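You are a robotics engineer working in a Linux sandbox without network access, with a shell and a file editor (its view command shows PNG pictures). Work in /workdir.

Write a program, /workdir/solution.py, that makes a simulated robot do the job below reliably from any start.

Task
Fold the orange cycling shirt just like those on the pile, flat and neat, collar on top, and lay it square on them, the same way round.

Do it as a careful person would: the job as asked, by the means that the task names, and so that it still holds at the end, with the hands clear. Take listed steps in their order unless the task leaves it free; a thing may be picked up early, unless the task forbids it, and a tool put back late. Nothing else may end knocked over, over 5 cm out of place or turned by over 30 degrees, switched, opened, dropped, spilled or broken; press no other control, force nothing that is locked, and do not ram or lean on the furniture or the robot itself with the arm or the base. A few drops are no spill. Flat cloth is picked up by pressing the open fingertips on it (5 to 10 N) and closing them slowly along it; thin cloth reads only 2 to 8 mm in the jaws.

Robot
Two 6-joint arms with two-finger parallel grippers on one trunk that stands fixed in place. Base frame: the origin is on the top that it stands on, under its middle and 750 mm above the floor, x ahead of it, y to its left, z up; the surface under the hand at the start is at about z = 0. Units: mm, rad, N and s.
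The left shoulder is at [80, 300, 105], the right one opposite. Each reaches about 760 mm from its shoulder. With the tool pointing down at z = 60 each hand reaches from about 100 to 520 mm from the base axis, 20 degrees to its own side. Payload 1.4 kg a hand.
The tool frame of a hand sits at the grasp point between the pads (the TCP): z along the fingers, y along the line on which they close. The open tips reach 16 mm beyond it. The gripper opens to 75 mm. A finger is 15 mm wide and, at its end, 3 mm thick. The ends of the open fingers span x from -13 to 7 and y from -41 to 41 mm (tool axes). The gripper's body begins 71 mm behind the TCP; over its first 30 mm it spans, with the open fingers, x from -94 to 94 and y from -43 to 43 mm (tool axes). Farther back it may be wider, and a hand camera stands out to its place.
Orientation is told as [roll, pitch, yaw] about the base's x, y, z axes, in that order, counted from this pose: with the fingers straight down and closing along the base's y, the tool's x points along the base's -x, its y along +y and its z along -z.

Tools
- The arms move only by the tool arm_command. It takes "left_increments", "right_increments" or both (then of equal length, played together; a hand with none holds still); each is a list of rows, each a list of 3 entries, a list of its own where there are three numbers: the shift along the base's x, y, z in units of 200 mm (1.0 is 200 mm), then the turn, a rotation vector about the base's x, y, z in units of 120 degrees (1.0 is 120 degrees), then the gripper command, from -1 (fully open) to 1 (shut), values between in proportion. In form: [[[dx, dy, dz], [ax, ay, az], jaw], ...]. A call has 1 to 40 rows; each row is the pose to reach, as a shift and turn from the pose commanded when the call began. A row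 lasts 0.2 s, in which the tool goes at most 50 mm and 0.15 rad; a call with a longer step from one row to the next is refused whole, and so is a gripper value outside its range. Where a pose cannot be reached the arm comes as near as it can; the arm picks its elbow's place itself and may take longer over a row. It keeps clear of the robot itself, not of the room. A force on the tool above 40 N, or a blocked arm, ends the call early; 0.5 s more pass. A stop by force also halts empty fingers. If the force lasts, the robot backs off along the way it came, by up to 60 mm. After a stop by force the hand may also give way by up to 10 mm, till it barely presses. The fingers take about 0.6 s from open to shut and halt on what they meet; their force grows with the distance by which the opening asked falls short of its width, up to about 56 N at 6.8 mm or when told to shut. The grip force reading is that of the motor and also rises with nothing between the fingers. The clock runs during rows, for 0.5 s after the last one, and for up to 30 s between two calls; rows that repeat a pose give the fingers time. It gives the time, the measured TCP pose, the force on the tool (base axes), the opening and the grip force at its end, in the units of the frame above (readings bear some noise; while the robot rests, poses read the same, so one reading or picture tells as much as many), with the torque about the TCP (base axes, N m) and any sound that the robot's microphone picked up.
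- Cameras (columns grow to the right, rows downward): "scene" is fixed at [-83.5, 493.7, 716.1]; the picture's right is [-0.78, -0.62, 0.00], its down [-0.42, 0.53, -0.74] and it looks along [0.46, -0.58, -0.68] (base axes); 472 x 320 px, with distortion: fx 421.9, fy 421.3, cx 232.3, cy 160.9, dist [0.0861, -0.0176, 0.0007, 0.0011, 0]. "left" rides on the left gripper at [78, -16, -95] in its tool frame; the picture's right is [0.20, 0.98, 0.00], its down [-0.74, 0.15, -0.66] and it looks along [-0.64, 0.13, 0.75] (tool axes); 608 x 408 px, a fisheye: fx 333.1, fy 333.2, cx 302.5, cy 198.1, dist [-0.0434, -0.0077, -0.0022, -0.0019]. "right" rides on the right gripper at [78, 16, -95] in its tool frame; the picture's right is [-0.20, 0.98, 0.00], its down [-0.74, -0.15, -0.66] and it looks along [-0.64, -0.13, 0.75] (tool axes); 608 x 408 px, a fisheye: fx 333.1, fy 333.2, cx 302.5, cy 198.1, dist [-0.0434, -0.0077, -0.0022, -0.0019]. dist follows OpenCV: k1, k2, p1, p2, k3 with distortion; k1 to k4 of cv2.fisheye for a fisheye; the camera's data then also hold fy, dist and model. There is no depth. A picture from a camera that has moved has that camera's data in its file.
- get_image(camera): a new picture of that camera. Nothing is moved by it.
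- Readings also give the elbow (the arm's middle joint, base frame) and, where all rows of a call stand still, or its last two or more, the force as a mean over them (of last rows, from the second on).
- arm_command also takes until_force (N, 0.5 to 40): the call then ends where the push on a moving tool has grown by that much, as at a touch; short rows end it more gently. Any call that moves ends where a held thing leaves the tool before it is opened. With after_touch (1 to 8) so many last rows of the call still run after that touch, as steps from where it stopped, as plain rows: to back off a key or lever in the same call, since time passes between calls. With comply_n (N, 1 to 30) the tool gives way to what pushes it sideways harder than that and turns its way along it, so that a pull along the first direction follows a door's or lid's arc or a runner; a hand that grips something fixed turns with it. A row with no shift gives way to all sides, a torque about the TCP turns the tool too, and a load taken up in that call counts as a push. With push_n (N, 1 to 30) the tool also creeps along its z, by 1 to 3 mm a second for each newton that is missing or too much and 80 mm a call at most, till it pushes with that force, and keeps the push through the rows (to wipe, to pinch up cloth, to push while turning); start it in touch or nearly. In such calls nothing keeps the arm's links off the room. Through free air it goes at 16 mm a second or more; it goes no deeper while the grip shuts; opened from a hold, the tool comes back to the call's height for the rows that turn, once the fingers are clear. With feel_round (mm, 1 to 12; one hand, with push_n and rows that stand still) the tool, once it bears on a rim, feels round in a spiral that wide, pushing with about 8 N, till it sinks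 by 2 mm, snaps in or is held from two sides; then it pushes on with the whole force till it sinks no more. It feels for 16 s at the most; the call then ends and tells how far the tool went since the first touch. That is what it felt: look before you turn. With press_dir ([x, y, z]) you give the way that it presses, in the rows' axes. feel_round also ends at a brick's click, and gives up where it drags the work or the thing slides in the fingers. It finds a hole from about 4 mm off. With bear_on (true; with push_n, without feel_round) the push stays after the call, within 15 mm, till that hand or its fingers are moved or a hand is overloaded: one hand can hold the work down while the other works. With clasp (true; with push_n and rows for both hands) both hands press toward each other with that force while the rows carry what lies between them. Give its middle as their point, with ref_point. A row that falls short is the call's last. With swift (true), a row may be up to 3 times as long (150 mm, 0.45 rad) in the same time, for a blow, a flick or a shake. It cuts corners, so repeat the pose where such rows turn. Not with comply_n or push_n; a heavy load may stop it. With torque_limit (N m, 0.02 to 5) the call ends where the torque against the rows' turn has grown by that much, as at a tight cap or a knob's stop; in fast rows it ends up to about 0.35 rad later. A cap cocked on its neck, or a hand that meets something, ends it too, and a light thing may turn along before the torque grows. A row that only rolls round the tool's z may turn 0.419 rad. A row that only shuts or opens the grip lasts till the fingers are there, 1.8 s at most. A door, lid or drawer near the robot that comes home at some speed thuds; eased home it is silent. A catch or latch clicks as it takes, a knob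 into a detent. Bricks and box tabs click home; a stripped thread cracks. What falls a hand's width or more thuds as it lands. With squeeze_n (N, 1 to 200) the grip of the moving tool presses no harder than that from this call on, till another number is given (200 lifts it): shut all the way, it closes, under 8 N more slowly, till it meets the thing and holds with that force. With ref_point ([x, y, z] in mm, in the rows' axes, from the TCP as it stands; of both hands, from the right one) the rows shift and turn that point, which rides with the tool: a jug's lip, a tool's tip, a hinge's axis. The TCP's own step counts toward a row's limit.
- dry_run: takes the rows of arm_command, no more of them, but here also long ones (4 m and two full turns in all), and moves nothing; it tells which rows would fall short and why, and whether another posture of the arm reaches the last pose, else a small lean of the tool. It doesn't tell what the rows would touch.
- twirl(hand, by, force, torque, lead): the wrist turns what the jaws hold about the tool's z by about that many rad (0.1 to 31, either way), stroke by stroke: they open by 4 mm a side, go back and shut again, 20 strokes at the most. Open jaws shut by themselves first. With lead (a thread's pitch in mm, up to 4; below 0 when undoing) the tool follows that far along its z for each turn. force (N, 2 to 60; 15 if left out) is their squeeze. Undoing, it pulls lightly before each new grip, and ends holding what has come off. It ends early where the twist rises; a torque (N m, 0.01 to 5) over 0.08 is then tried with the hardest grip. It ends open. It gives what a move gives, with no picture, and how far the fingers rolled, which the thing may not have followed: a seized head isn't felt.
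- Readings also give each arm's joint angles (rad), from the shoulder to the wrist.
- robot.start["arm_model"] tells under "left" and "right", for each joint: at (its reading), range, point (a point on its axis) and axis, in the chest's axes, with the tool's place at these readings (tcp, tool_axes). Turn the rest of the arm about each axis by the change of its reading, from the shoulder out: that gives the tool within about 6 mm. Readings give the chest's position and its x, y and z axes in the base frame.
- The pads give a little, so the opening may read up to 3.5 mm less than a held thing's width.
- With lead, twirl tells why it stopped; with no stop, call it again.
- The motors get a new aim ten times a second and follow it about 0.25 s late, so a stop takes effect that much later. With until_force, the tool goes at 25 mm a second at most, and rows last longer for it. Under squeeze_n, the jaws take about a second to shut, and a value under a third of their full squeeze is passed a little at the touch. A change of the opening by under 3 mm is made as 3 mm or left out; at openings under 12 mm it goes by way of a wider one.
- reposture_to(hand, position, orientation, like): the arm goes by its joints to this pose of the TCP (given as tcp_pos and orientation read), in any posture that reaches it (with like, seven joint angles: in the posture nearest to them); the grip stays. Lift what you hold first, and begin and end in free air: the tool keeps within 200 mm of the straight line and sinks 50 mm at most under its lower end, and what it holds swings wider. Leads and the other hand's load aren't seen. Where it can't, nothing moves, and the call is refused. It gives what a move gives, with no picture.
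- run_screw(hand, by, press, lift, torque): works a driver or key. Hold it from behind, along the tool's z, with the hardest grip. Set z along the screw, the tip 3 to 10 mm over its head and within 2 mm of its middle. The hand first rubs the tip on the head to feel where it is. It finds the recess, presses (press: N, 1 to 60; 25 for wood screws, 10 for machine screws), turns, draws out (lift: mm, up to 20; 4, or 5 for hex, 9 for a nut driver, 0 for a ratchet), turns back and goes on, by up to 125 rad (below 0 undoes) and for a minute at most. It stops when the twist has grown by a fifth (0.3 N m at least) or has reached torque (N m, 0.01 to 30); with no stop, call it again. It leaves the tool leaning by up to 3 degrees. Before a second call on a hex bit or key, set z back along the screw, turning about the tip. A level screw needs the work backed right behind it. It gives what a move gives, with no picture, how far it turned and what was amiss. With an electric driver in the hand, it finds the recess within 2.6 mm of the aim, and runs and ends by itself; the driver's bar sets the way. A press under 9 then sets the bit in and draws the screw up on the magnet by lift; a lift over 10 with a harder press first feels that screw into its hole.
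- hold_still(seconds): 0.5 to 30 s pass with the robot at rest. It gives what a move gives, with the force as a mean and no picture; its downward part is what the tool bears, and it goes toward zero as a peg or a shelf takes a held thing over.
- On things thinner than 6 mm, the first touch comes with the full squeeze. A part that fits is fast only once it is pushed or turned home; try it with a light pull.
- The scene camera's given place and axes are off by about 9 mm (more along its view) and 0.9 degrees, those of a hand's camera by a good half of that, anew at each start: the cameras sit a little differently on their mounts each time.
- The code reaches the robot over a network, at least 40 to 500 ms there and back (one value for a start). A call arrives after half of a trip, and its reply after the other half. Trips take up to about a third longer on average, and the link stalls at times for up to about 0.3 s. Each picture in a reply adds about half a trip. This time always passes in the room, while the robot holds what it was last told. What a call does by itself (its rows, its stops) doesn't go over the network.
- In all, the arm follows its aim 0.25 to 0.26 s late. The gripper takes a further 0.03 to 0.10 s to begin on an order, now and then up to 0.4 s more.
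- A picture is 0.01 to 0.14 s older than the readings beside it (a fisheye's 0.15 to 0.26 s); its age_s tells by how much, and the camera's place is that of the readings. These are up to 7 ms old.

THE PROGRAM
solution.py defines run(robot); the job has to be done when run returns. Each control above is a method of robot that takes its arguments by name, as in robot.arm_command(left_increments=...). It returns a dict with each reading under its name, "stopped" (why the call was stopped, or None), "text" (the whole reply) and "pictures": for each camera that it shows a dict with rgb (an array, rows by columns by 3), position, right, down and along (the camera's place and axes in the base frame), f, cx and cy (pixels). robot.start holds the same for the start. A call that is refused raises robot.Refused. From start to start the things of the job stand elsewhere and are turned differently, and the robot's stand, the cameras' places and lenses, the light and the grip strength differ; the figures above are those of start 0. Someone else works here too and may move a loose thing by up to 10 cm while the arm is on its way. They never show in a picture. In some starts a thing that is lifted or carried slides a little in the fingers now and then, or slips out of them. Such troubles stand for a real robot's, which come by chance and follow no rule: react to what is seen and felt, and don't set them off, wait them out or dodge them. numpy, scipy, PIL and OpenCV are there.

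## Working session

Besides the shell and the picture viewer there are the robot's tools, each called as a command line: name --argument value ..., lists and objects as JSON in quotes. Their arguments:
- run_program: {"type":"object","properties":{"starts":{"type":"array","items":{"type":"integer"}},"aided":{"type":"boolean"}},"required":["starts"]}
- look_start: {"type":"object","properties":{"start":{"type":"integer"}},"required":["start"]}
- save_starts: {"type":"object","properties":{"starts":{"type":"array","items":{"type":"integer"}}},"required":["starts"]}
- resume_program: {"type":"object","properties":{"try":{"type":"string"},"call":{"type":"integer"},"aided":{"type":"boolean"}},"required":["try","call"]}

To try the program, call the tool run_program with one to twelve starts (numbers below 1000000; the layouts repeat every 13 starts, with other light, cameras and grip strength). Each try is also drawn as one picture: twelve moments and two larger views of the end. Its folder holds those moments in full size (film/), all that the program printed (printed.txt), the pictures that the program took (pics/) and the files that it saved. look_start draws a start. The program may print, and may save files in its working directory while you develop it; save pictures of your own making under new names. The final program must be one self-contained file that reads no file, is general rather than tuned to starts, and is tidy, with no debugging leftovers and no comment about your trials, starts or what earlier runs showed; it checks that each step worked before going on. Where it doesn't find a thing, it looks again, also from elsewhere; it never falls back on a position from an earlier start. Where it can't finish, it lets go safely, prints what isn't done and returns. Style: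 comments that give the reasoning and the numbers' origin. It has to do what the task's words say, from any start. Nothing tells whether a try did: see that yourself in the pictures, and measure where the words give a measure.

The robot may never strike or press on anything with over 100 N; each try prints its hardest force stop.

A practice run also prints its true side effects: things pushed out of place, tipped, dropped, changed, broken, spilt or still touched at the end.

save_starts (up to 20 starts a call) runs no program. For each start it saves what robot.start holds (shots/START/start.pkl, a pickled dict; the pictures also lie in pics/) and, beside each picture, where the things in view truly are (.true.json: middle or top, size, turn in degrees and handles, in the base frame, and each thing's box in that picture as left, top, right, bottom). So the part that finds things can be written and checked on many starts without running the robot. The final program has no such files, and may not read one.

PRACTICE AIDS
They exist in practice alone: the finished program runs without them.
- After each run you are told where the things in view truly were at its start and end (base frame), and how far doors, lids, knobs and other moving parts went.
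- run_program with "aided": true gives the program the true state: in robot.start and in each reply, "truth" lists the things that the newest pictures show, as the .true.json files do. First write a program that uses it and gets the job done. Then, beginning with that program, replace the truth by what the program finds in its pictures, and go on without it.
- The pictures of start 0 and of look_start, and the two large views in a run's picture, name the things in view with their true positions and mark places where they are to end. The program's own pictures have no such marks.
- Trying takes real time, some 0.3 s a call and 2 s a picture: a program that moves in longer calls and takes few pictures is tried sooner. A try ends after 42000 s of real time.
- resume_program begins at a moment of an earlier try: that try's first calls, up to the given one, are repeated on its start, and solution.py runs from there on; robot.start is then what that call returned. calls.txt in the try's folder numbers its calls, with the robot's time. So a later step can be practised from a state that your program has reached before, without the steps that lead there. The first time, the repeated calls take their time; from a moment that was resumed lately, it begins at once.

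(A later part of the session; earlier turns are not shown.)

```bash
cd /workdir && cat dev/finals.py dev/meas.py && python3 dev/meas.py 023; for s in 64 65 66 67 68 69 70 71 72 73 74 75; do echo "--- $s"; grep -E "VARIANT|NOTCH|APART|FAILED|MISFIT|HOME|Traceback|STOPPED|BARE|^real" runs/023_start$s/log.txt | cut -c1-170; done
```

```text
exec(open('/workdir/dev/viz.py').read())
# usage: finals.py run starts scale cols indices(comma)
ims=[]; r=sys.argv[1]
for s in sys.argv[2].split(','):
    fs=sorted(glob.glob(f'/workdir/runs/{r}_start{s}/v*final.jpg'))
    for idx in map(int,sys.argv[5].split(',')):
        if idx>=len(fs) or not fs: im=np.zeros((458,429,3),np.uint8)
        else:
            im=cv2.imread(fs[idx])
            c=lambda u,v:(int((v+150)/.7),int((u+160)/.7))
            cv2.rectangle(im,c(-114.5,-94.5),c(114.5,94.5),(0,255,0),1)
        ims.append(lab(cv2.resize(im,None,fx=float(sys.argv[3]),fy=float(sys.argv[3]),interpolation=cv2.INTER_AREA),f'{s}:{idx}'))
m=tile(ims,int(sys.argv[4])); cv2.imwrite('/workdir/dev/m.png',m); print(m.shape)
"""usage: meas.py run [idx] : outline of the stacked shirt in the pile's frame, from the saved view"""
import pickle,glob,re,sys,types
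exec(open('/workdir/src/a_base.py').read()); exec(open('/workdir/src/b_see.py').read()); exec(open('/workdir/src/c_pile.py').read())
class V(View):
    def __init__(s,d): s.rgb=d['lens']['rgb']; s.lens=d['lens']; s.p=d['pose']; s.shut=d['shut']; s.arm=types.SimpleNamespace(hand=d['hand'])
    def pose(s,error=None): return s.p
def measure(d):
    vs=pickle.load(open(d+'/views.pkl','rb')); L=open(d+'/log.txt').read()
    n=len(re.findall('PACKET',L[:L.index('MISFIT')])); pk=[i for i,v in enumerate(vs) if v['tag']=='packet'][n-1]
    m=[float(x) for x in re.findall(r'PILE \[\s*(\S+)\s+(\S+?)\s*\] (\S+)',L[:L.index('MISFIT')])[-1]]
    view=V(vs[pk]); e=view.shirt_edge(); return Frame(m[:2],np.radians(m[2])).local(view.on_plane(e[0][e[1]],50))
if __name__=='__main__':
  for d in sorted(glob.glob('/workdir/runs/'+sys.argv[1]+'_*'),key=lambda d:(open(d+'/log.txt').readline(),d)):
    try: l=measure(d)
    except Exception as ex: print(d[-7:],'-',ex); continue
    us=(-85,-55,-25,20,60,95); S=np.array([[end_at(l[:,::-1],u,w) for u in us] for w in (-1,1)])
    r=cv2.minAreaRect(l.astype(np.float32)); fill=cv2.contourArea(l.astype(np.float32))/r[1][0]/r[1][1]
    print(d[-7:].replace('tart',''),'L',S[0].round().astype(int),'R',S[1].round().astype(int),'box u %.0f %.0f v %.0f %.0f'%(l[:,0].min(),l[:,0].max(),l[:,1].min(),l[:,1].max()),'size %.0f x %.0f fill %.2f'%(*sorted(r[1]),fill), re.sub(r"'snap.*|[' {}]|VARIANT",'',open(d+'/log.txt').readline().strip())[:70])
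s64 L [-90 -89 -88 -85 -86 -87] R [98 99 93 85 76 74] box u -121 119 v -90 99 size 190 x 234 fill 0.87 ==survey
s65 L [-98 -94 -93 -82 -78 -79] R [ 96  99 100  92  86  83] box u -120 113 v -98 100 size 194 x 237 fill 0.85 ==survey
s66 L [-87 -87 -90 -88 -81 -83] R [100 101  99  92  89  85] box u -128 123 v -90 101 size 191 x 251 fill 0.86 ==survey
s67 L [-91 -93 -90 -85 -76 -77] R [125 121 114 106  96  89] box u -117 110 v -93 125 size 216 x 228 fill 0.82 ==survey
s68 L [ -99 -100  -99  -94  -93  -92] R [94 94 92 87 85 80] box u -122 120 v -100 94 size 194 x 241 fill 0.88 ==survey
s69 L [-86 -94 -92 -89 -86 -86] R [105 103  99  89  83  81] box u -123 120 v -94 105 size 196 x 244 fill 0.84 ==survey
s70 L [-104 -104  -99  -93  -92  -91] R [ 90 107 100  90  85  86] box u -122 117 v -104 107 size 211 x 239 fill 0.83 ==survey
s71 L [-97 -99 -97 -91 -90 -89] R [86 92 91 86 82 80] box u -117 119 v -99 93 size 192 x 235 fill 0.88 ==survey
s72 L [-96 -94 -92 -86 -84 -83] R [105 103  98  93  89  86] box u -117 111 v -96 105 size 201 x 226 fill 0.87 ==survey
s73 L [-86 -85 -83 -81 -80 -81] R [92 90 89 84 81 76] box u -126 107 v -86 92 size 179 x 233 fill 0.89 ==survey
s74 L [-91 -90 -88 -84 -87 -86] R [100  99  95  89  85  85] box u -125 111 v -91 100 size 190 x 236 fill 0.89 ==survey
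s75 L [ -95 -105 -102  -93  -85  -85] R [101 104  98  88  84  83] box u -125 121 v -105 104 size 208 x 244 fill 0.82 ==survey
--- 64
VARIANT 12 None
APART 28.54 3
NOTCH 13.32 1.56
NOTCH 14.05 -6.79
NOTCH 14.24 -0.33
BARE [12.94  4.68]
NOTCH 6.41 -4.16
MISFIT [ 6. -2. -7.  3.] [ -5.  -8.  -8.   5.  -5. -18.] [-2.59  0.07] -0.07
MISFIT [ 6. -2. -7.  3.] [ -5.  -8.  -8.   5.  -5. -18.] [-2.59  0.07] -0.07
real 3523
--- 65
VARIANT 3 None
APART 13.21 3
APART 27.99 2
APART 23.1 3
NOTCH 14.47 -6.55
NOTCH 13.97 4.12
NOTCH 13.39 0.33
BARE [9.13 0.  ]
NOTCH 11.69 1.47
MISFIT [ 6.  2. -4. -5.] [  2.  -6. -15.   4.   2.  -8.] [-4.22  3.73] 0.03
MISFIT [ 6.  2. -4. -5.] [  2.  -6. -15.   4.   2.  -8.] [-4.22  3.73] 0.03
NOTCH 13.39 -1.29
NOTCH 13.37 -1.66
HOME [10.8 11.1] -0.03
real 3262
--- 66
VARIANT 1 {'RELAY': 0}
APART 22.24 3
NOTCH 14.59 8.32
NOTCH 15.02 4.55
NOTCH 14.89 0.26
BARE [ 4.29 12.84]
NOTCH 5.01 -1.91
MISFIT [13. 11.  7. -1.] [ -8.  -4. -11.   7.   1.  -5.] [-5.55  4.33] -0.03
BARE [11.95  2.19]
NOTCH 6.05 4.69
MISFIT [ 24.  23. -23. -25.] [ 25.   6. -10.  -5. -11. -23.] [-24.7  -9.5] 0.08
MISFIT [ 24.  23. -23. -25.] [ 25.   6. -10.  -5. -11. -23.] [-24.7  -9.5] 0.08
Traceback (most recent call last):
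NOTCH 9.18 8.58
NOTCH 9.09 -2.29
NOTCH 9.21 -1.35
HOME [  7.   -15.23] -0.07
real 4170
--- 67
VARIANT 2 None
APART 25.01 3
APART 27.66 3
NOTCH 10.2 -2.41
NOTCH 9.44 -11.02
NOTCH 9.02 0.95
BARE [ 1.98 18.51]
APART 25.01 3
APART 26.59 3
NOTCH 14.31 -1.99
MISFIT [-1. -8. -4. -8.] [ -2.  -7. -15.  30.  17.  -0.] [-2.22 11.69] -0.03
BARE [ 0.8  15.82]
NOTCH 6.67 -104.49
MISFIT [ 10.   3. -23. -13.] [ 17.   0. -13.  31.  15.  -6.] [-17.23   6.82] -0.0
MISFIT [ 10.   3. -23. -13.] [ 17.   0. -13.  31.  15.  -6.] [-17.23   6.82] -0.0
Traceback (most recent call last):
NOTCH 5.71 -102.07
NOTCH 1.95 -100.7
HOME [-11.36   3.59] 0.04
real 4016
--- 68
VARIANT 3 None
APART 25.46 3
APART 27.69 3
NOTCH 14.02 15.62
NOTCH 16.14 2.45
NOTCH 15.81 0.7
BARE [11.46  0.  ]
NOTCH 9.92 -0.54
MISFIT [-1.  6.  2.  5.] [  5.   3.  -1.   0.  -4. -11.] [-1.22 -3.24] -0.01
MISFIT [-1.  6.  2.  5.] [  5.   3.  -1.   0.  -4. -11.] [-1.22 -3.24] -0.01
NOTCH 8.94 0.03
NOTCH 9.04 4.47
HOME [  8.29 -10.51] 0.08
real 3834
--- 69
VARIANT 4 None
APART 28.96 3
APART 13.02 3
APART 20.87 2
APART 25.07 1
NOTCH 15.97 6.89
NOTCH 14.88 -12.93
NOTCH 15.16 0.19
BARE [9.94 3.92]
APART 26.95 3
NOTCH 11.26 -3.79
MISFIT [ 8. -4.  6.  6.] [ -6.  -3.  -8.  12.   1. -10.] [1.42 1.86] -0.07
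MISFIT [ 8. -4.  6.  6.] [ -6.  -3.  -8.  12.   1. -10.] [1.42 1.86] -0.07
real 3698
--- 70
VARIANT 5 {'RELAY': 0}
APART 23.32 3
APART 23.55 3
APART 28.68 2
NOTCH 14.62 5.76
NOTCH 14.65 6.26
NOTCH 14.49 0.15
BARE [13.99  4.43]
NOTCH 11.52 -0.23
MISFIT [ 3.  7. -1.  2.] [10.  1. -3. 12.  2. -8.] [-2.27 -1.32] -0.0
BARE [16.29  2.07]
APART 22.9 3
APART 27.97 2
NOTCH 10.45 2.7
MISFIT [-5. -1. -2.  2.] [ 28.  15.  -2.   3.  -3. -11.] [-0.07 -7.99] 0.05
MISFIT [-5. -1. -2.  2.] [ 28.  15.  -2.   3.  -3. -11.] [-0.07 -7.99] 0.05
Traceback (most recent call last):
real 4144
--- 71
VARIANT 6 None
APART 27.97 3
NOTCH 14.4 1.83
NOTCH 14.01 6.39
NOTCH 14.08 0.23
BARE [17.02  9.21]
NOTCH 12.22 0.27
MISFIT [ 1. -1.  2.  4.] [  5.  -0.  -4.  -1.  -6. -12.] [ 2.06 -3.41] 0.0
MISFIT [ 1. -1.  2.  4.] [  5.  -0.  -4.  -1.  -6. -12.] [ 2.06 -3.41] 0.0
real 3861
--- 72
VARIANT 7 None
APART 24.64 3
NOTCH 14.26 4.34
NOTCH 14.53 7.64
NOTCH 14.24 0.32
BARE [8.09 0.  ]
NOTCH 7.95 -0.76
MISFIT [ 2.  0. -7. -4.] [ 1. -5. -9. 11.  3. -6.] [-3.08  3.42] -0.01
MISFIT [ 2.  0. -7. -4.] [ 1. -5. -9. 11.  3. -6.] [-3.08  3.42] -0.01
NOTCH 7.4 0.32
NOTCH 7.43 1.96
HOME [6.79 6.53] 0.07
real 3943
--- 73
VARIANT 8 None
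APART 27.43 3
NOTCH 14.9 -7.75
NOTCH 14.43 -7.11
NOTCH 14.65 0.7
BARE [ 7.41 10.35]
NOTCH 8.42 -1.49
MISFIT [  9.   9. -17. -10.] [-10. -12. -11.  -3.  -7. -15.] [-10.94   1.75] -0.03
MISFIT [  9.   9. -17. -10.] [-10. -12. -11.  -3.  -7. -15.] [-10.94   1.75] -0.03
NOTCH 8.06 0.62
NOTCH 8.26 0.75
HOME [-12.41 -15.71] 0.02
real 3322
--- 74
VARIANT 9 {'RELAY': 0}
NOTCH 14.76 -10.54
NOTCH 14.36 6.64
NOTCH 14.14 -0.27
BARE [ 7.01 10.09]
NOTCH 11.39 -2.09
MISFIT [ 9.  9. -8. -5.] [ -6. -10.  -9.   4.  -4. -11.] [-7.2   2.51] -0.04
FAILED lay
NOTCH 10.72 0.26
MISFIT [ 11.  11. -10.  -8.] [ -6. -11. -10.   5.  -3. -10.] [-8.88  3.55] -0.03
NOTCH 10.02 1.17
NOTCH 10.38 1.24
NOTCH 10.71 1.95
HOME [-11.22  -1.95] 0.05
real 3634
--- 75
VARIANT 10 None
APART 28.15 3
APART 26.39 3
APART 22.71 3
APART 26.08 3
NOTCH 13.5 2.11
NOTCH 14.57 6.38
NOTCH 14.6 0.13
BARE [ 6.18 17.13]
NOTCH 7.12 -0.5
MISFIT [ 8. -2.  1.  3.] [  9.   3.  -9.   9.  -2. -11.] [-2.09 -1.18] -0.01
MISFIT [ 8. -2.  1.  3.] [  9.   3.  -9.   9.  -2. -11.] [-2.09 -1.18] -0.01
real 3143
```

```bash
cd /workdir && python3 dev/finals.py 023 64,65,66,67,68,69,70,71,72,73,74,75 0.8 4 0 && cp dev/m.png dev/m0.png && python3 dev/finals.py 023 66,67,70,74 0.8 4 0,1 && cp dev/m.png dev/m1.png
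```

```text
(1104, 1380, 3)
(736, 1380, 3)
```

View /workdir/dev/m0.png

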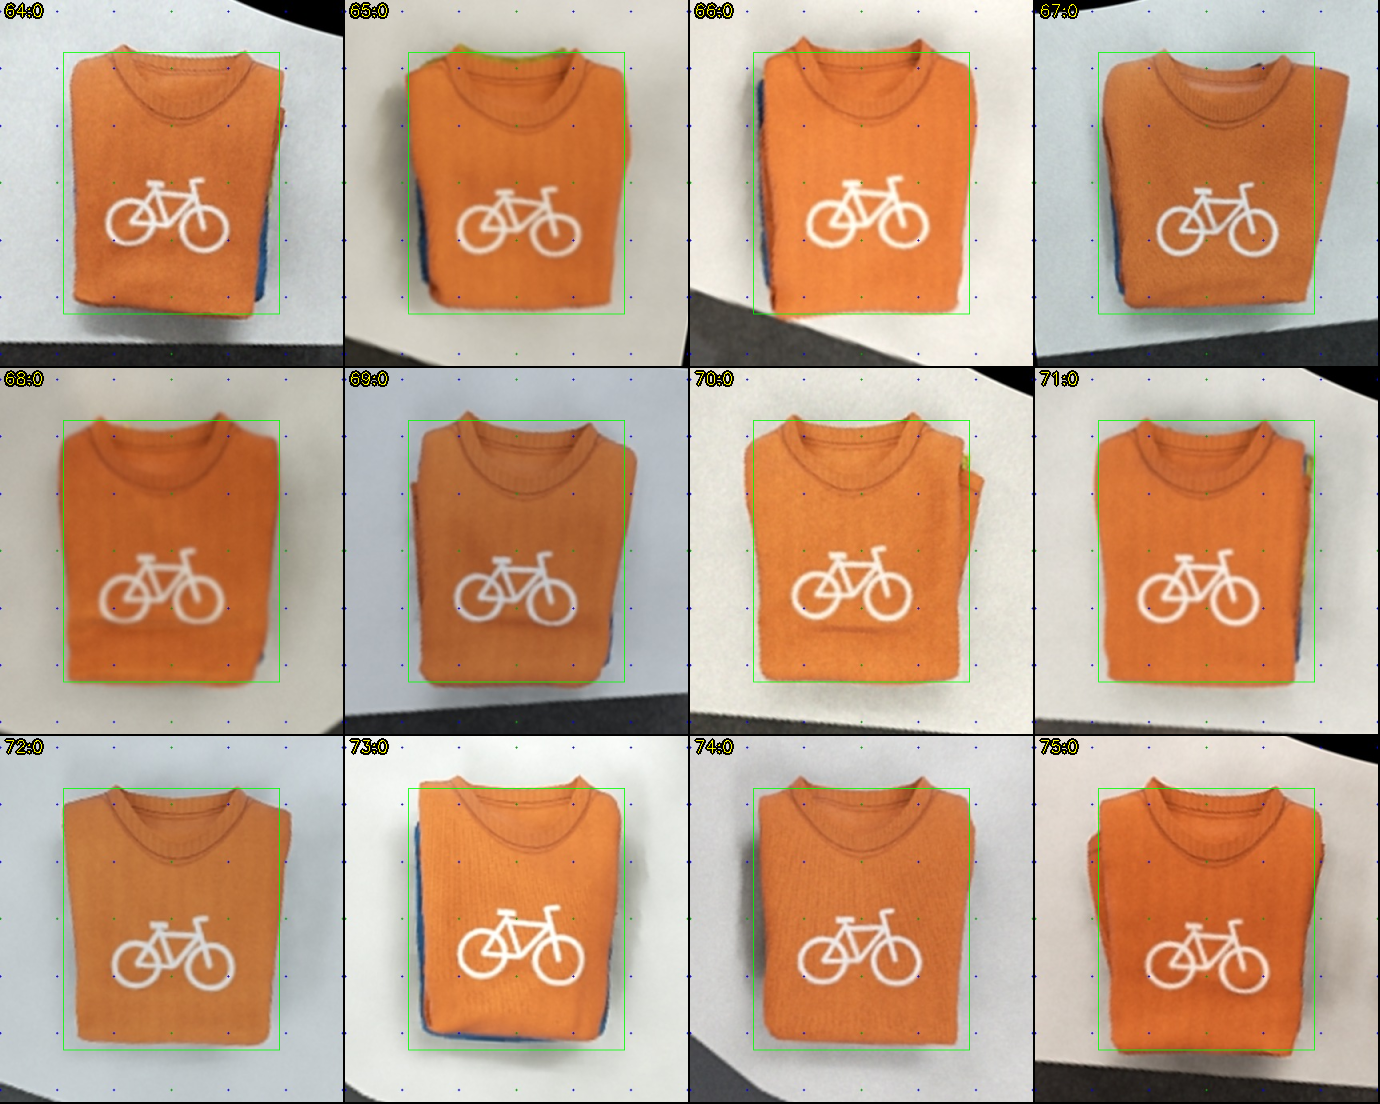

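View /workdir/dev/m1.png

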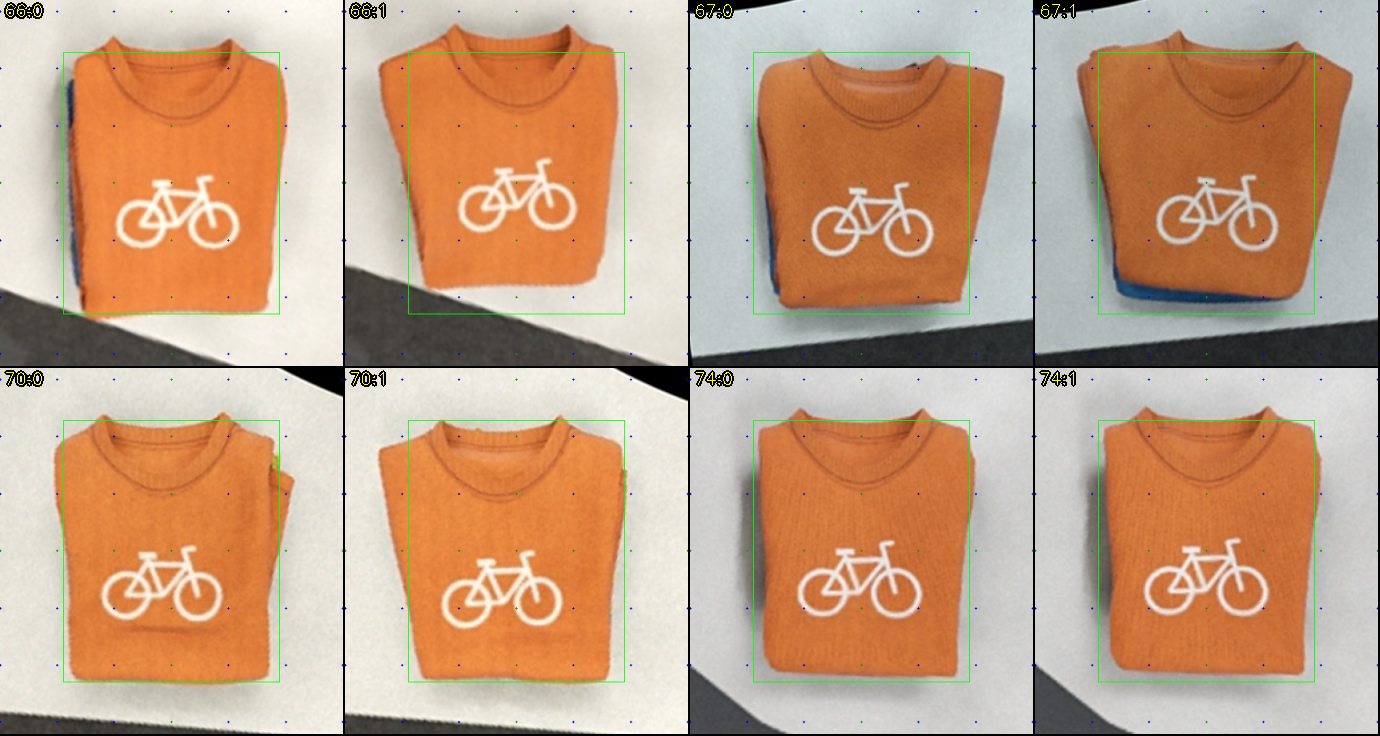

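```bash
cd /workdir && cat dev/mont.py && python3 dev/mont.py 023 67 top,pack,final 0.75 5; grep -vE "^ t=|PLANDETAIL" runs/023_start67/log.txt | cut -c1-170 | head -120
```

```text
exec(open('/workdir/dev/viz.py').read())
# usage: mont.py run starts(comma) pattern(comma) scale [cols]
run=sys.argv[1]; starts=sys.argv[2].split(','); pats=sys.argv[3].split(','); sc=float(sys.argv[4])
rows=[]
for s in starts:
    fs=sorted(f for p in pats for f in glob.glob(f'/workdir/runs/{run}_start{s}/v*{p}.jpg'))
    rows.append([lab(cv2.resize(cv2.imread(f),None,fx=sc,fy=sc,interpolation=cv2.INTER_AREA),s+' '+os.path.basename(f)[1:-4]) for f in fs])
if len(sys.argv)>5: n=int(sys.argv[5]); ims=sum(rows,[])
else:
    n=max(map(len,rows)); b=np.zeros((10,10,3),np.uint8); ims=sum([r+[b]*(n-len(r)) for r in rows],[])
m=tile(ims,n); cv2.imwrite('/workdir/dev/m.png',m); print(m.shape)
(784, 1620, 3)
== survey
FOUND 569 5.91
CAL [72. -0.] -1.1 [435. 167.] 0.27 [array([-0.3, -0.1,  0.2,  0.6, -1. , -0.6]), array([ 0.8, -0.3, -0.5,  1.2,  1.6, -0.4])]
VARIANT 2 None
HEIGHT [44.39 37.59]
PILE [314. 481.] 30.5 218.0 177.0 42.0
== fold_sleeve
PLAN l 11.2
INPLACE left 134 [-4.89  0.13] 0.74
GAP fold_sleeve 2.7
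WATCH left [70. 12.] -1.8
== fold_sleeve
PLAN l 14.1
INPLACE left 127 [-6.33  1.83] 0.79
GAP fold_sleeve 3.1
WATCH left [74. 30.] -8.0
STEPS 12.15 12.15
== fold_in_half
STRIP [72.32 25.86] -5.14 [416.34   1.82] 0.01 62.0 90
PLAN lr 26.0
INPLACE left 51 [-5.97 -6.68] 1.0
INPLACE right 76 [-5.61  3.22] 0.73
GAP fold_in_half 2.7 5.4
APART 25.01 3
TRAILED [118, 65] 166 [ -4.49 -28.39   0.09   4.18  -1.61  -2.34  -3.07]
APART 27.66 3
NOTCH 10.2 -2.41
PACKET left [217. -12.] 357.5 228.0 173.0
PILE [318. 487.] 31.9 218.0 177.0 42.0
LAYSTRAIN [534.05]
GOAL [ 400 -170] 0.0 42.9
== slide
PLAN r 0.0
NOTCH 9.44 -11.02
PACKET right [ 407. -172.] 169.0 224.0 172.0
PILE [319. 485.] 32.2 218.0 177.0 42.0
LAYSTRAIN [532.23]
STEPS 532.23 29.68
== push_pile
GOAL [  3. 390.  -2.] [384.42 110.59] -12.5
PLAN l 5.2
PUSHING 4.96 0.57 4.96
PUSHING 4.96 3.04 8.03
PUSHING 4.96 6.43 9.37
PUSHING 3.0 0.32 3.0
PUSHING 3.0 1.21 4.88
PUSHING 3.0 2.02 6.14
PUSHING 2.24 -1.69 2.24
PUSHING 2.24 0.94 4.99
PUSHING 2.24 6.73 5.9
PILE [387. 117.] 354.1 218.0 177.0 42.0
LAYSTRAIN [21.19]
NOTCH 9.02 0.95
PACKET right [ 405. -176.] 169.9 225.0 171.0
== lay
PLAN lr 17.8
INPLACE left 63 [ 1.3  -0.98] 1.22
INPLACE right 43 [-0.58  0.48] 0.59
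GAP lay 6.1 4.8
BARE [ 1.98 18.51]
APART 25.01 3
APART 26.59 3
NOTCH 14.31 -1.99
PACKET left [386. 128.] 352.1 222.0 193.0
MISFIT [-1. -8. -4. -8.] [ -2.  -7. -15.  30.  17.  -0.] [-2.22 11.69] -0.03
== lay
PLAN lr 23.7
INPLACE left 26 [ 0.98 -6.1 ] 0.8
INPLACE right 29 [ 1.71 -4.66] 0.89
GAP lay 4.8 3.4
BARE [ 0.8  15.82]
NOTCH 6.67 -104.49
PACKET left [370. 125.] 353.8 227.0 206.0
MISFIT [ 10.   3. -23. -13.] [ 17.   0. -13.  31.  15.  -6.] [-17.23   6.82] -0.0
MISFIT [ 10.   3. -23. -13.] [ 17.   0. -13.  31.  15.  -6.] [-17.23   6.82] -0.0
Traceback (most recent call last):
  File "solution.py", line 1691, in attempt
    step()
    ~~~~^^
  File "solution.py", line 1669, in stack
    raise Trouble(f"the shirt's edge is {self.overhang():.0f} mm off the pile's")
<run_path>.Trouble: the shirt's edge is 31 mm off the pile's

STEPS 434.51 53.92
== push_pile
GOAL [ 1. 60.  0.] [392.8  176.28] -5.91
PLAN l 11.8
PUSHING 8.4 6.91 8.4
PUSHING 8.4 2.86 9.44
PUSHING 8.4 6.59 13.32
NOTCH 5.71 -102.07
PACKET left [376. 181.] 355.5 227.0 207.0
STEPS 378.2 34.83
== push_pile
GOAL [  1. 330.   2.] [310.97 486.3 ] 33.54
PLAN l 5.1
PUSHING 5.75 1.95 5.75
PUSHING 5.75 2.32 8.41
PUSHING 5.75 6.04 10.8
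PUSHING 4.49 0.47 4.49
PUSHING 4.49 1.31 7.31
PUSHING 4.49 3.31 9.54
PUSHING 3.53 0.91 3.53
PUSHING 3.53 0.13 5.37
PUSHING 3.53 1.25 7.75
NOTCH 1.95 -100.7
PACKET left [290. 478.] 394.0 226.0 207.0
HOME [-11.36   3.59] 0.04
real 4016
```

View /workdir/dev/m.png

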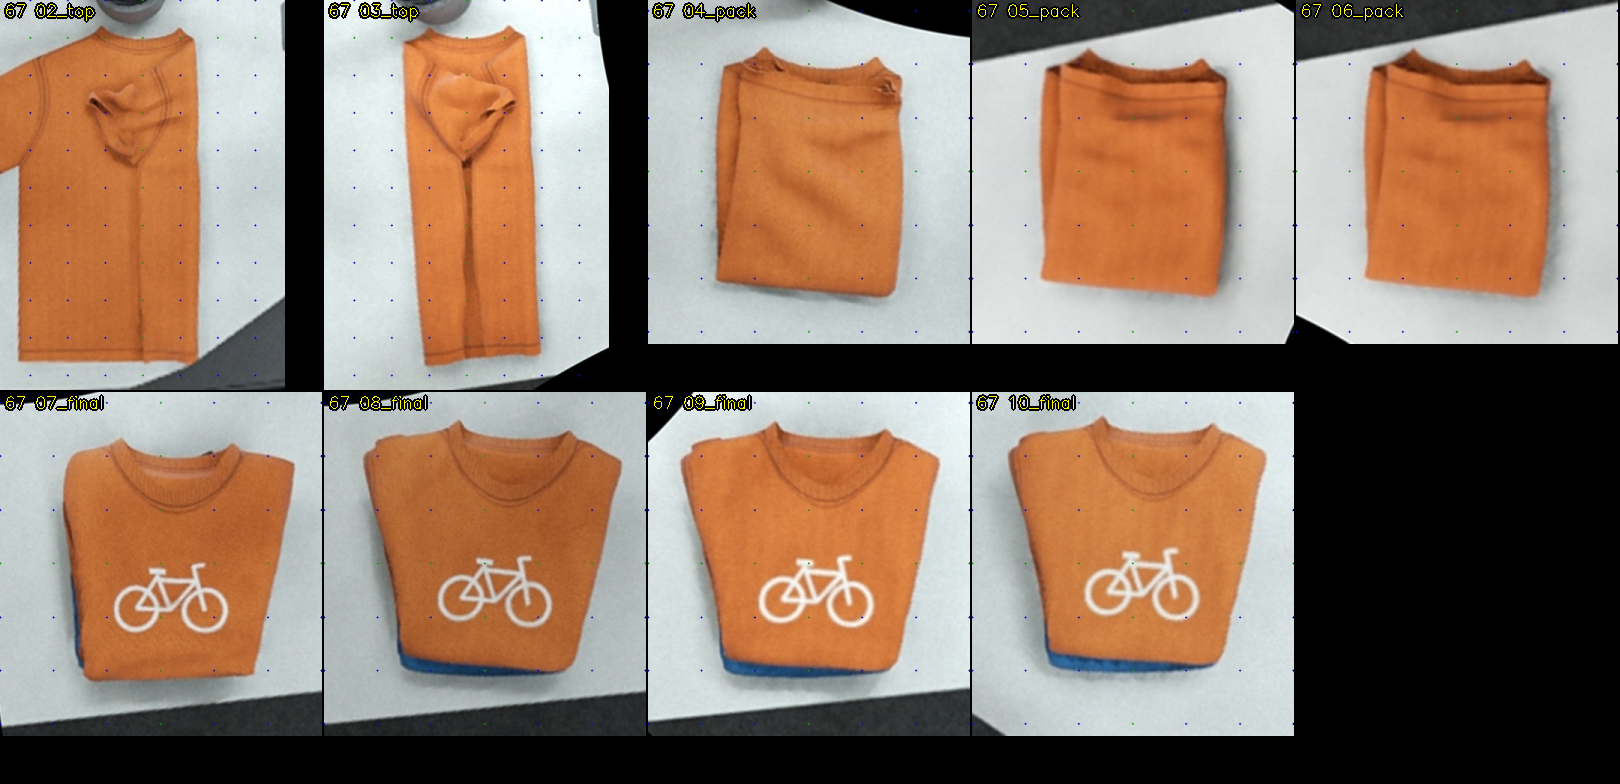

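```bash
cd /workdir && ls runs | sed 's/_.*//' | sort | uniq -c | tail -8; sed -n '/== lay/,/MISFIT/p' runs/023_start67/log.txt | head -70 | cut -c1-200; python3 dev/mont.py 023 64,65,66,67,68,69,70,71,72,73,74,75 pack 0.45
```

```text
     12 015
     12 016
     12 017
     12 019
     12 020
     12 021
     12 022
     12 023
== lay
  PLANDETAIL [321. -97.   2.] [ 286. -217.    2.] sep 124 gap 38 9 9 -21/  7 cam 0.9  22/  7 cam-0.9 [ 1.   0.6  1.5  0.7  1.4 -0.9] [ 0.3 -0.3  2.5  0.6  1.3 -1. ]
  PLANDETAIL [324. -96.  56.] [ 289. -219.   56.] sep 128 gap 34 9 9 -21/  8 cam 0.9  20/  7 cam-0.9 [ 1.   0.6  1.3  0.9  1.4 -0.9] [ 0.3 -0.3  2.3  0.9  1.4 -1. ]
  PLANDETAIL [ 344. -102.  153.] [ 308. -225.  153.] sep 128 gap 55 9 9 -26/ 15 cam 0.9  20/ 11 cam-0.9 [ 1.   0.5  1.1  1.1  1.4 -0.9] [ 0.3 -0.3  1.9  1.1  1.4 -1. ]
  PLANDETAIL [ 376. -111.  262.] [ 341. -234.  262.] sep 128 gap 90 11 11 -33/ 25 cam 0.8  23/ 20 cam-0.9 [ 0.9  0.5  0.8  1.1  1.4 -1. ] [ 0.2 -0.2  1.5  1.4  1.4 -1.1]
  PLANDETAIL [338. -12. 262.] [ 310. -136.  262.] sep 128 gap 69 9 9 -25/ 16 cam 0.9  27/  8 cam-0.9 [ 0.8  0.4  0.8  1.5  1.4 -1. ] [ 0.5 -0.1  1.3  1.5  1.3 -0.8]
  PLANDETAIL [299.  91. 262.] [278. -36. 262.] sep 128 gap 53 9 9 -21/ 16 cam 0.9  28/  3 cam-0.9 [ 0.7 -0.   1.3  1.5  1.4 -1. ] [ 0.8  0.1  1.1  1.5  1.3 -0.6]
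  PLANDETAIL [261. 189. 261.] [247.  63. 262.] sep 128 gap 32 9 9  -3/ 30 cam 1.0  33/ -0 cam-0.8 [ 0.9 -0.4  1.6  1.5  1.9 -0.8] [ 1.   0.3  0.9  1.4  1.3 -0.4]
  PLANDETAIL [260. 190. 149.] [247.  63. 149.] sep 128 gap 28 9 9  -7/ 12 cam 1.0  22/-18 cam-0.9 [ 0.7 -0.3  1.9  1.3  1.6 -1. ] [ 0.9  0.5  1.1  1.4  1.1 -0.4]
  PLANDETAIL [323. 184. 151.] [310.  57. 151.] sep 128 gap 32 9 9 -14/ 12 cam 1.0  24/ -6 cam-0.9 [ 0.4 -0.2  1.8  1.2  1.4 -1.2] [ 0.9  0.5  1.   1.3  1.2 -0.5]
  PLANDETAIL [363. 180. 145.] [350.  53. 145.] sep 128 gap 35 9 9 -16/  9 cam 1.0  23/  0 cam-0.9 [ 0.4  0.   1.7  1.2  1.3 -1.3] [ 0.8  0.6  0.9  1.3  1.4 -0.6]
  PLANDETAIL [406. 176. 126.] [393.  49. 126.] sep 128 gap 36 9 9 -16/  8 cam 1.0  21/  4 cam-0.9 [ 0.3  0.2  1.5  1.2  1.3 -1.3] [ 0.8  0.7  0.9  1.3  1.4 -0.7]
  PLANDETAIL [437. 173. 102.] [424.  46. 102.] sep 128 gap 36 9 9 -16/  6 cam 1.0  21/  6 cam-0.9 [ 0.3  0.3  1.4  1.2  1.3 -1.4] [ 0.8  0.7  0.8  1.2  1.4 -0.7]
  PLANDETAIL [459. 171.  75.] [446.  44.  75.] sep 128 gap 36 9 9 -15/  5 cam 1.0  20/  5 cam-0.9 [ 0.3  0.5  1.4  1.2  1.3 -1.4] [ 0.7  0.8  0.8  1.2  1.4 -0.7]
  PLANDETAIL [472. 170.  54.] [459.  43.  54.] sep 128 gap 36 9 9 -15/  3 cam 1.0  19/  5 cam-0.9 [ 0.3  0.6  1.3  1.2  1.3 -1.4] [ 0.7  0.9  0.7  1.2  1.4 -0.8]
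PLAN lr 17.8
 t=166.3 r n=10 tip [ 288. -218.  113.] err [ 2. -2.  1.] lean 22 hd 163 F [1.4 0.  1.5] gap 44.5 q [ 0.3 -0.3  2.1  1.1  1.3 -1. ] sw  
 t=168.5 l n=8 tip [322. -97. 112.] err [ 2.  0. -0.] lean 28 hd -15 F [-3.8  5.6 -3.5] gap 44.2 q [ 1.   0.5  1.3  1.   1.3 -0.9] sw  
 t=169.7 l n=2 tip [323. -98.  63.] err [ 2. -1.  7.] lean 25 hd -15 F [ 1.1 -1.5  1.8] gap 44.2 q [ 1.   0.5  1.3  0.9  1.3 -0.9]   
 t=169.7 r n=2 tip [ 288. -218.   59.] err [ 2. -2.  2.] lean 22 hd 163 F [0.9 0.7 1. ] gap 44.5 q [ 0.3 -0.3  2.3  0.9  1.3 -1. ]   
INPLACE left 63 [ 1.3  -0.98] 1.22
INPLACE right 43 [-0.58  0.48] 0.59
 t=170.9 l n=1 tip [322. -98.  39.] err [ 2. -0.  5.] lean 24 hd -15 F [ 2.  -2.7  1.4] gap 44.2 q [ 1.   0.6  1.4  0.8  1.3 -0.9]   
 t=170.9 r n=1 tip [ 286. -215.   36.] err [ 2. -1.  2.] lean 24 hd 164 F [1.  1.3 2. ] gap 44.5 q [ 0.3 -0.3  2.4  0.7  1.3 -1. ]   
 t=172.6 l n=5 tip [ 322. -100.   13.] err [ 3. -2. 11.] lean 24 hd -15 F [-3.2  4.5  1.5] gap 44.2 q [ 1.   0.6  1.5  0.7  1.4 -0.9]   
 t=172.6 r n=5 tip [ 290. -213.    9.] err [6. 1. 8.] lean 25 hd 164 F [-2.4 -0.8  6. ] gap 44.2 q [ 0.3 -0.3  2.5  0.6  1.3 -1. ]   
 t=177.2 l n=17 tip [ 327. -102.   13.] err [ 25. -33.  39.] lean 24 hd -15 F [-0.1 -0.8  9.8] gap 6.8 q [ 1.   0.6  1.4  0.7  1.4 -0.9]   
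 t=177.2 r n=17 tip [ 288. -218.    8.] err [33.  7. 17.] lean 24 hd 164 F [1.4 0.  7.1] gap 4.8 q [ 0.3 -0.3  2.5  0.6  1.3 -1. ]   
 t=178.8 l n=5 tip [ 323. -100.   24.] err [ 4. -2. -2.] lean 23 hd -16 F [-1.3  0.9 -1. ] gap 6.1 q [ 1.   0.6  1.4  0.8  1.4 -0.9]   
 t=178.8 r n=5 tip [ 284. -216.   23.] err [ 0. -2. -3.] lean 24 hd 164 F [-1.3  0.6 -3.1] gap 4.8 q [ 0.3 -0.3  2.4  0.7  1.3 -1. ]   
GAP lay 6.1 4.8
 t=181.6 l n=11 tip [ 372. -110.  250.] err [ -3.   0. -10.] lean 42 hd -17 F [ 2.2 -2.6  0.5] gap 5.1 q [ 0.9  0.5  0.8  1.1  1.4 -1. ]   
 t=181.6 r n=11 tip [ 336. -231.  257.] err [-3.  2. -5.] lean 30 hd 164 F [-2.2  0.7 -4.4] gap 4.8 q [ 0.3 -0.2  1.5  1.4  1.4 -1.1]   
 t=185.4 l n=16 tip [262. 186. 259.] err [ 1. -3. -2.] lean 30 hd -2 F [ 2.3 -1.2  2.1] gap 5.4 q [ 0.9 -0.4  1.6  1.5  1.9 -0.8]   
 t=185.4 r n=16 tip [248.  59. 260.] err [ 1. -4. -2.] lean 33 hd 175 F [-1.5 -3.3 -3.9] gap 4.8 q [ 1.   0.3  0.9  1.4  1.3 -0.4]   
BARE [ 1.98 18.51]
APART 25.01 3
APART 26.59 3
 t=191.6 l n=25 tip [467. 170.  61.] err [-6.  0.  7.] lean 16 hd -6 F [-5.7  2.6  0.5] gap 5.1 q [ 0.3  0.5  1.3  1.2  1.3 -1.4]   
 t=191.6 r n=25 tip [454.  42.  62.] err [-5. -1.  8.] lean 20 hd 174 F [-6.1 -5.7 -1.3] gap 4.4 q [ 0.7  0.9  0.8  1.2  1.4 -0.7]   
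 t=193.7 l n=5 tip [500. 168.  66.] err [-3.  0. -3.] lean 18 hd -6 F [ 1.  -0.5 -0.6] gap 34.3 q [ 0.3  0.6  1.2  1.1  1.3 -1.4]   
 t=193.7 r n=5 tip [486.  40.  63.] err [-4.  1. -6.] lean 24 hd 174 F [-4.  -2.5 -2.1] gap 33.7 q [ 0.7  0.9  0.7  1.1  1.4 -0.8]   
 t=194.8 l n=2 tip [504. 183. 113.] err [-2. -1. -7.] lean 20 hd -6 F [ 0.7 -0.4 -1.4] gap 34.3 q [ 0.2  0.5  1.2  1.2  1.3 -1.4]   
 t=194.8 r n=2 tip [488.  26. 110.] err [ -1.   2. -10.] lean 27 hd 174 F [-5.5 -2.5 -3.2] gap 33.7 q [ 0.6  0.8  0.7  1.2  1.4 -0.8]   
 t=196.6 r n=6 tip [ 355. -364.  220.] err [ 5. -2.  0.] lean 26 hd 78 F [0.4 0.  1.4] gap 33.7 q [-0.2 -0.1  1.5  1.3  1.6 -0. ] sw  
 t=199.0 l n=9 tip [458. 142. 354.] err [ 5. -1. -5.] lean 42 hd 173 F [-2.6 -0.9 -4.7] gap 0.0 q [0.1 0.3 0.8 1.4 1.2 1.6] sw  
NOTCH 14.31 -1.99
PACKET left [386. 128.] 352.1 222.0 193.0
MISFIT [-1. -8. -4. -8.] [ -2.  -7. -15.  30.  17.  -0.] [-2.22 11.69] -0.03
== lay
  PLANDETAIL [491. 176.  44.] [483.  52.  44.] sep 124 gap 60 14 11 -14/ -7 cam-1.0  34/ -2 cam-0.8 [0.1 0.8 1.  1.5 1.3 1.6] [ 0.6  1.   0.7  1.1  1.1 -0.7]
  PLANDETAIL [488. 178.  92.] [479.  50.  92.] sep 128 gap 58 14 9 -14/ -2 cam-1.0  28/  7 cam-0.9 [0.1 0.7 1.  1.5 1.3 1.6] [ 0.7  0.8  0.7  1.1  1.3 -0.8]
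  PLANDETAIL [468. 179. 171.] [460.  51. 170.] sep 128 gap 64 14 11 -15/  7 cam-1.0  30/ 13 cam-0.9 [0.1 0.5 1.1 1.5 1.3 1.6] [ 0.7  0.7  0.7  1.2  1.4 -0.8]
  PLANDETAIL [435. 181. 259.] [426.  54. 259.] sep 128 gap 78 14 11 -17/ 19 cam-1.0  37/ 18 cam-0.8 [0.1 0.2 1.1 1.5 1.3 1.6] [ 0.8  0.5  0.7  1.2  1.4 -0.8]
  PLANDETAIL [377. 184. 259.] [367.  57. 259.] sep 128 gap 67 14 11 -17/ 18 cam-1.0  34/ 13 cam-0.8 [0.1 0.  1.3 1.5 1.3 1.6] [ 0.9  0.5  0.7  1.3  1.4 -0.7]
  PLANDETAIL [318. 187. 259.] [306.  60. 259.] sep 128 gap 58 14 11 -17/ 20 cam-1.0  31/  8 cam-0.9 [ 0.1 -0.2  1.5  1.5  1.3  1.6] [ 1.   0.4  0.7  1.4  1.4 -0.5]
  PLANDETAIL [261. 190. 259.] [247.  63. 259.] sep 128 gap 115 14 11 -37/ 23 cam-0.8  29/  4 cam-0.9 [-0.2 -0.4  1.9  1.5  0.8  1.1] [ 1.1  0.4  0.8  1.5  1.5 -0.4]
  PLANDETAIL [260. 190. 146.] [247.  63. 146.] sep 128 gap 34 14 9 -29/  4 cam-0.9  14/ -5 cam-1.0 [-0.1 -0.3  2.1  1.3  1.1  1.3] [ 1.   0.5  1.   1.4  1.4 -0.4]
  PLANDETAIL [322. 184. 149.] [309.  57. 149.] sep 128 gap 34 14 9 -22/  6 cam-0.9  18/  0 cam-1.0 [ 0.  -0.1  1.9  1.3  1.2  1.5] [ 0.9  0.6  0.9  1.4  1.4 -0.5]
  PLANDETAIL [362. 180. 144.] [349.  53. 144.] sep 128 gap 34 14 9 -19/  6 cam-0.9  19/  3 cam-0.9 [0.1 0.1 1.7 1.3 1.2 1.5] [ 0.9  0.6  0.9  1.3  1.4 -0.6]
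  PLANDETAIL [404. 176. 126.] [391.  49. 126.] sep 128 gap 35 14 9 -18/  5 cam-1.0  20/  4 cam-0.9 [0.1 0.2 1.6 1.2 1.3 1.6] [ 0.8  0.7  0.8  1.3  1.4 -0.6]
  PLANDETAIL [435. 173. 101.] [422.  46. 101.] sep 128 gap 35 14 9 -17/  4 cam-1.0  20/  5 cam-0.9 [0.1 0.4 1.5 1.2 1.3 1.6] [ 0.8  0.8  0.8  1.3  1.4 -0.7]
  PLANDETAIL [458. 171.  75.] [445.  44.  75.] sep 128 gap 34 14 9 -17/  3 cam-1.0  19/  5 cam-0.9 [0.1 0.5 1.4 1.2 1.3 1.6] [ 0.7  0.9  0.7  1.2  1.4 -0.7]
  PLANDETAIL [471. 170.  54.] [458.  43.  54.] sep 128 gap 34 14 9 -16/  2 cam-1.0  19/  5 cam-0.9 [0.1 0.6 1.4 1.2 1.3 1.6] [ 0.7  0.9  0.7  1.2  1.4 -0.8]
PLAN lr 23.7
 t=204.9 l n=3 tip [490. 175. 148.] err [-0. -1. -5.] lean 23 hd -176 F [ 0.1 -0.6 -1.1] gap 44.5 q [0.  0.6 1.  1.5 1.2 1.7] sw  
 t=206.8 r n=6 tip [481.  51. 154.] err [-1. -1. -0.] lean 43 hd 169 F [-8.1 -4.  -4.6] gap 44.5 q [ 0.6  0.7  0.8  1.1  1.  -0.6] sw  
 t=207.8 l n=2 tip [490. 174. 105.] err [-1. -1.  6.] lean 21 hd -175 F [-6.2 -0.1 -2.1] gap 44.5 q [0.1 0.7 1.  1.5 1.2 1.7]   
 t=207.8 r n=2 tip [482.  53. 103.] err [-1.  0.  4.] lean 40 hd 169 F [ 0.5  0.7 -0.3] gap 44.5 q [ 0.6  0.8  0.7  1.1  1.  -0.6]   
INPLACE left 26 [ 0.98 -6.1 ] 0.8
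(2496, 585, 3)
```

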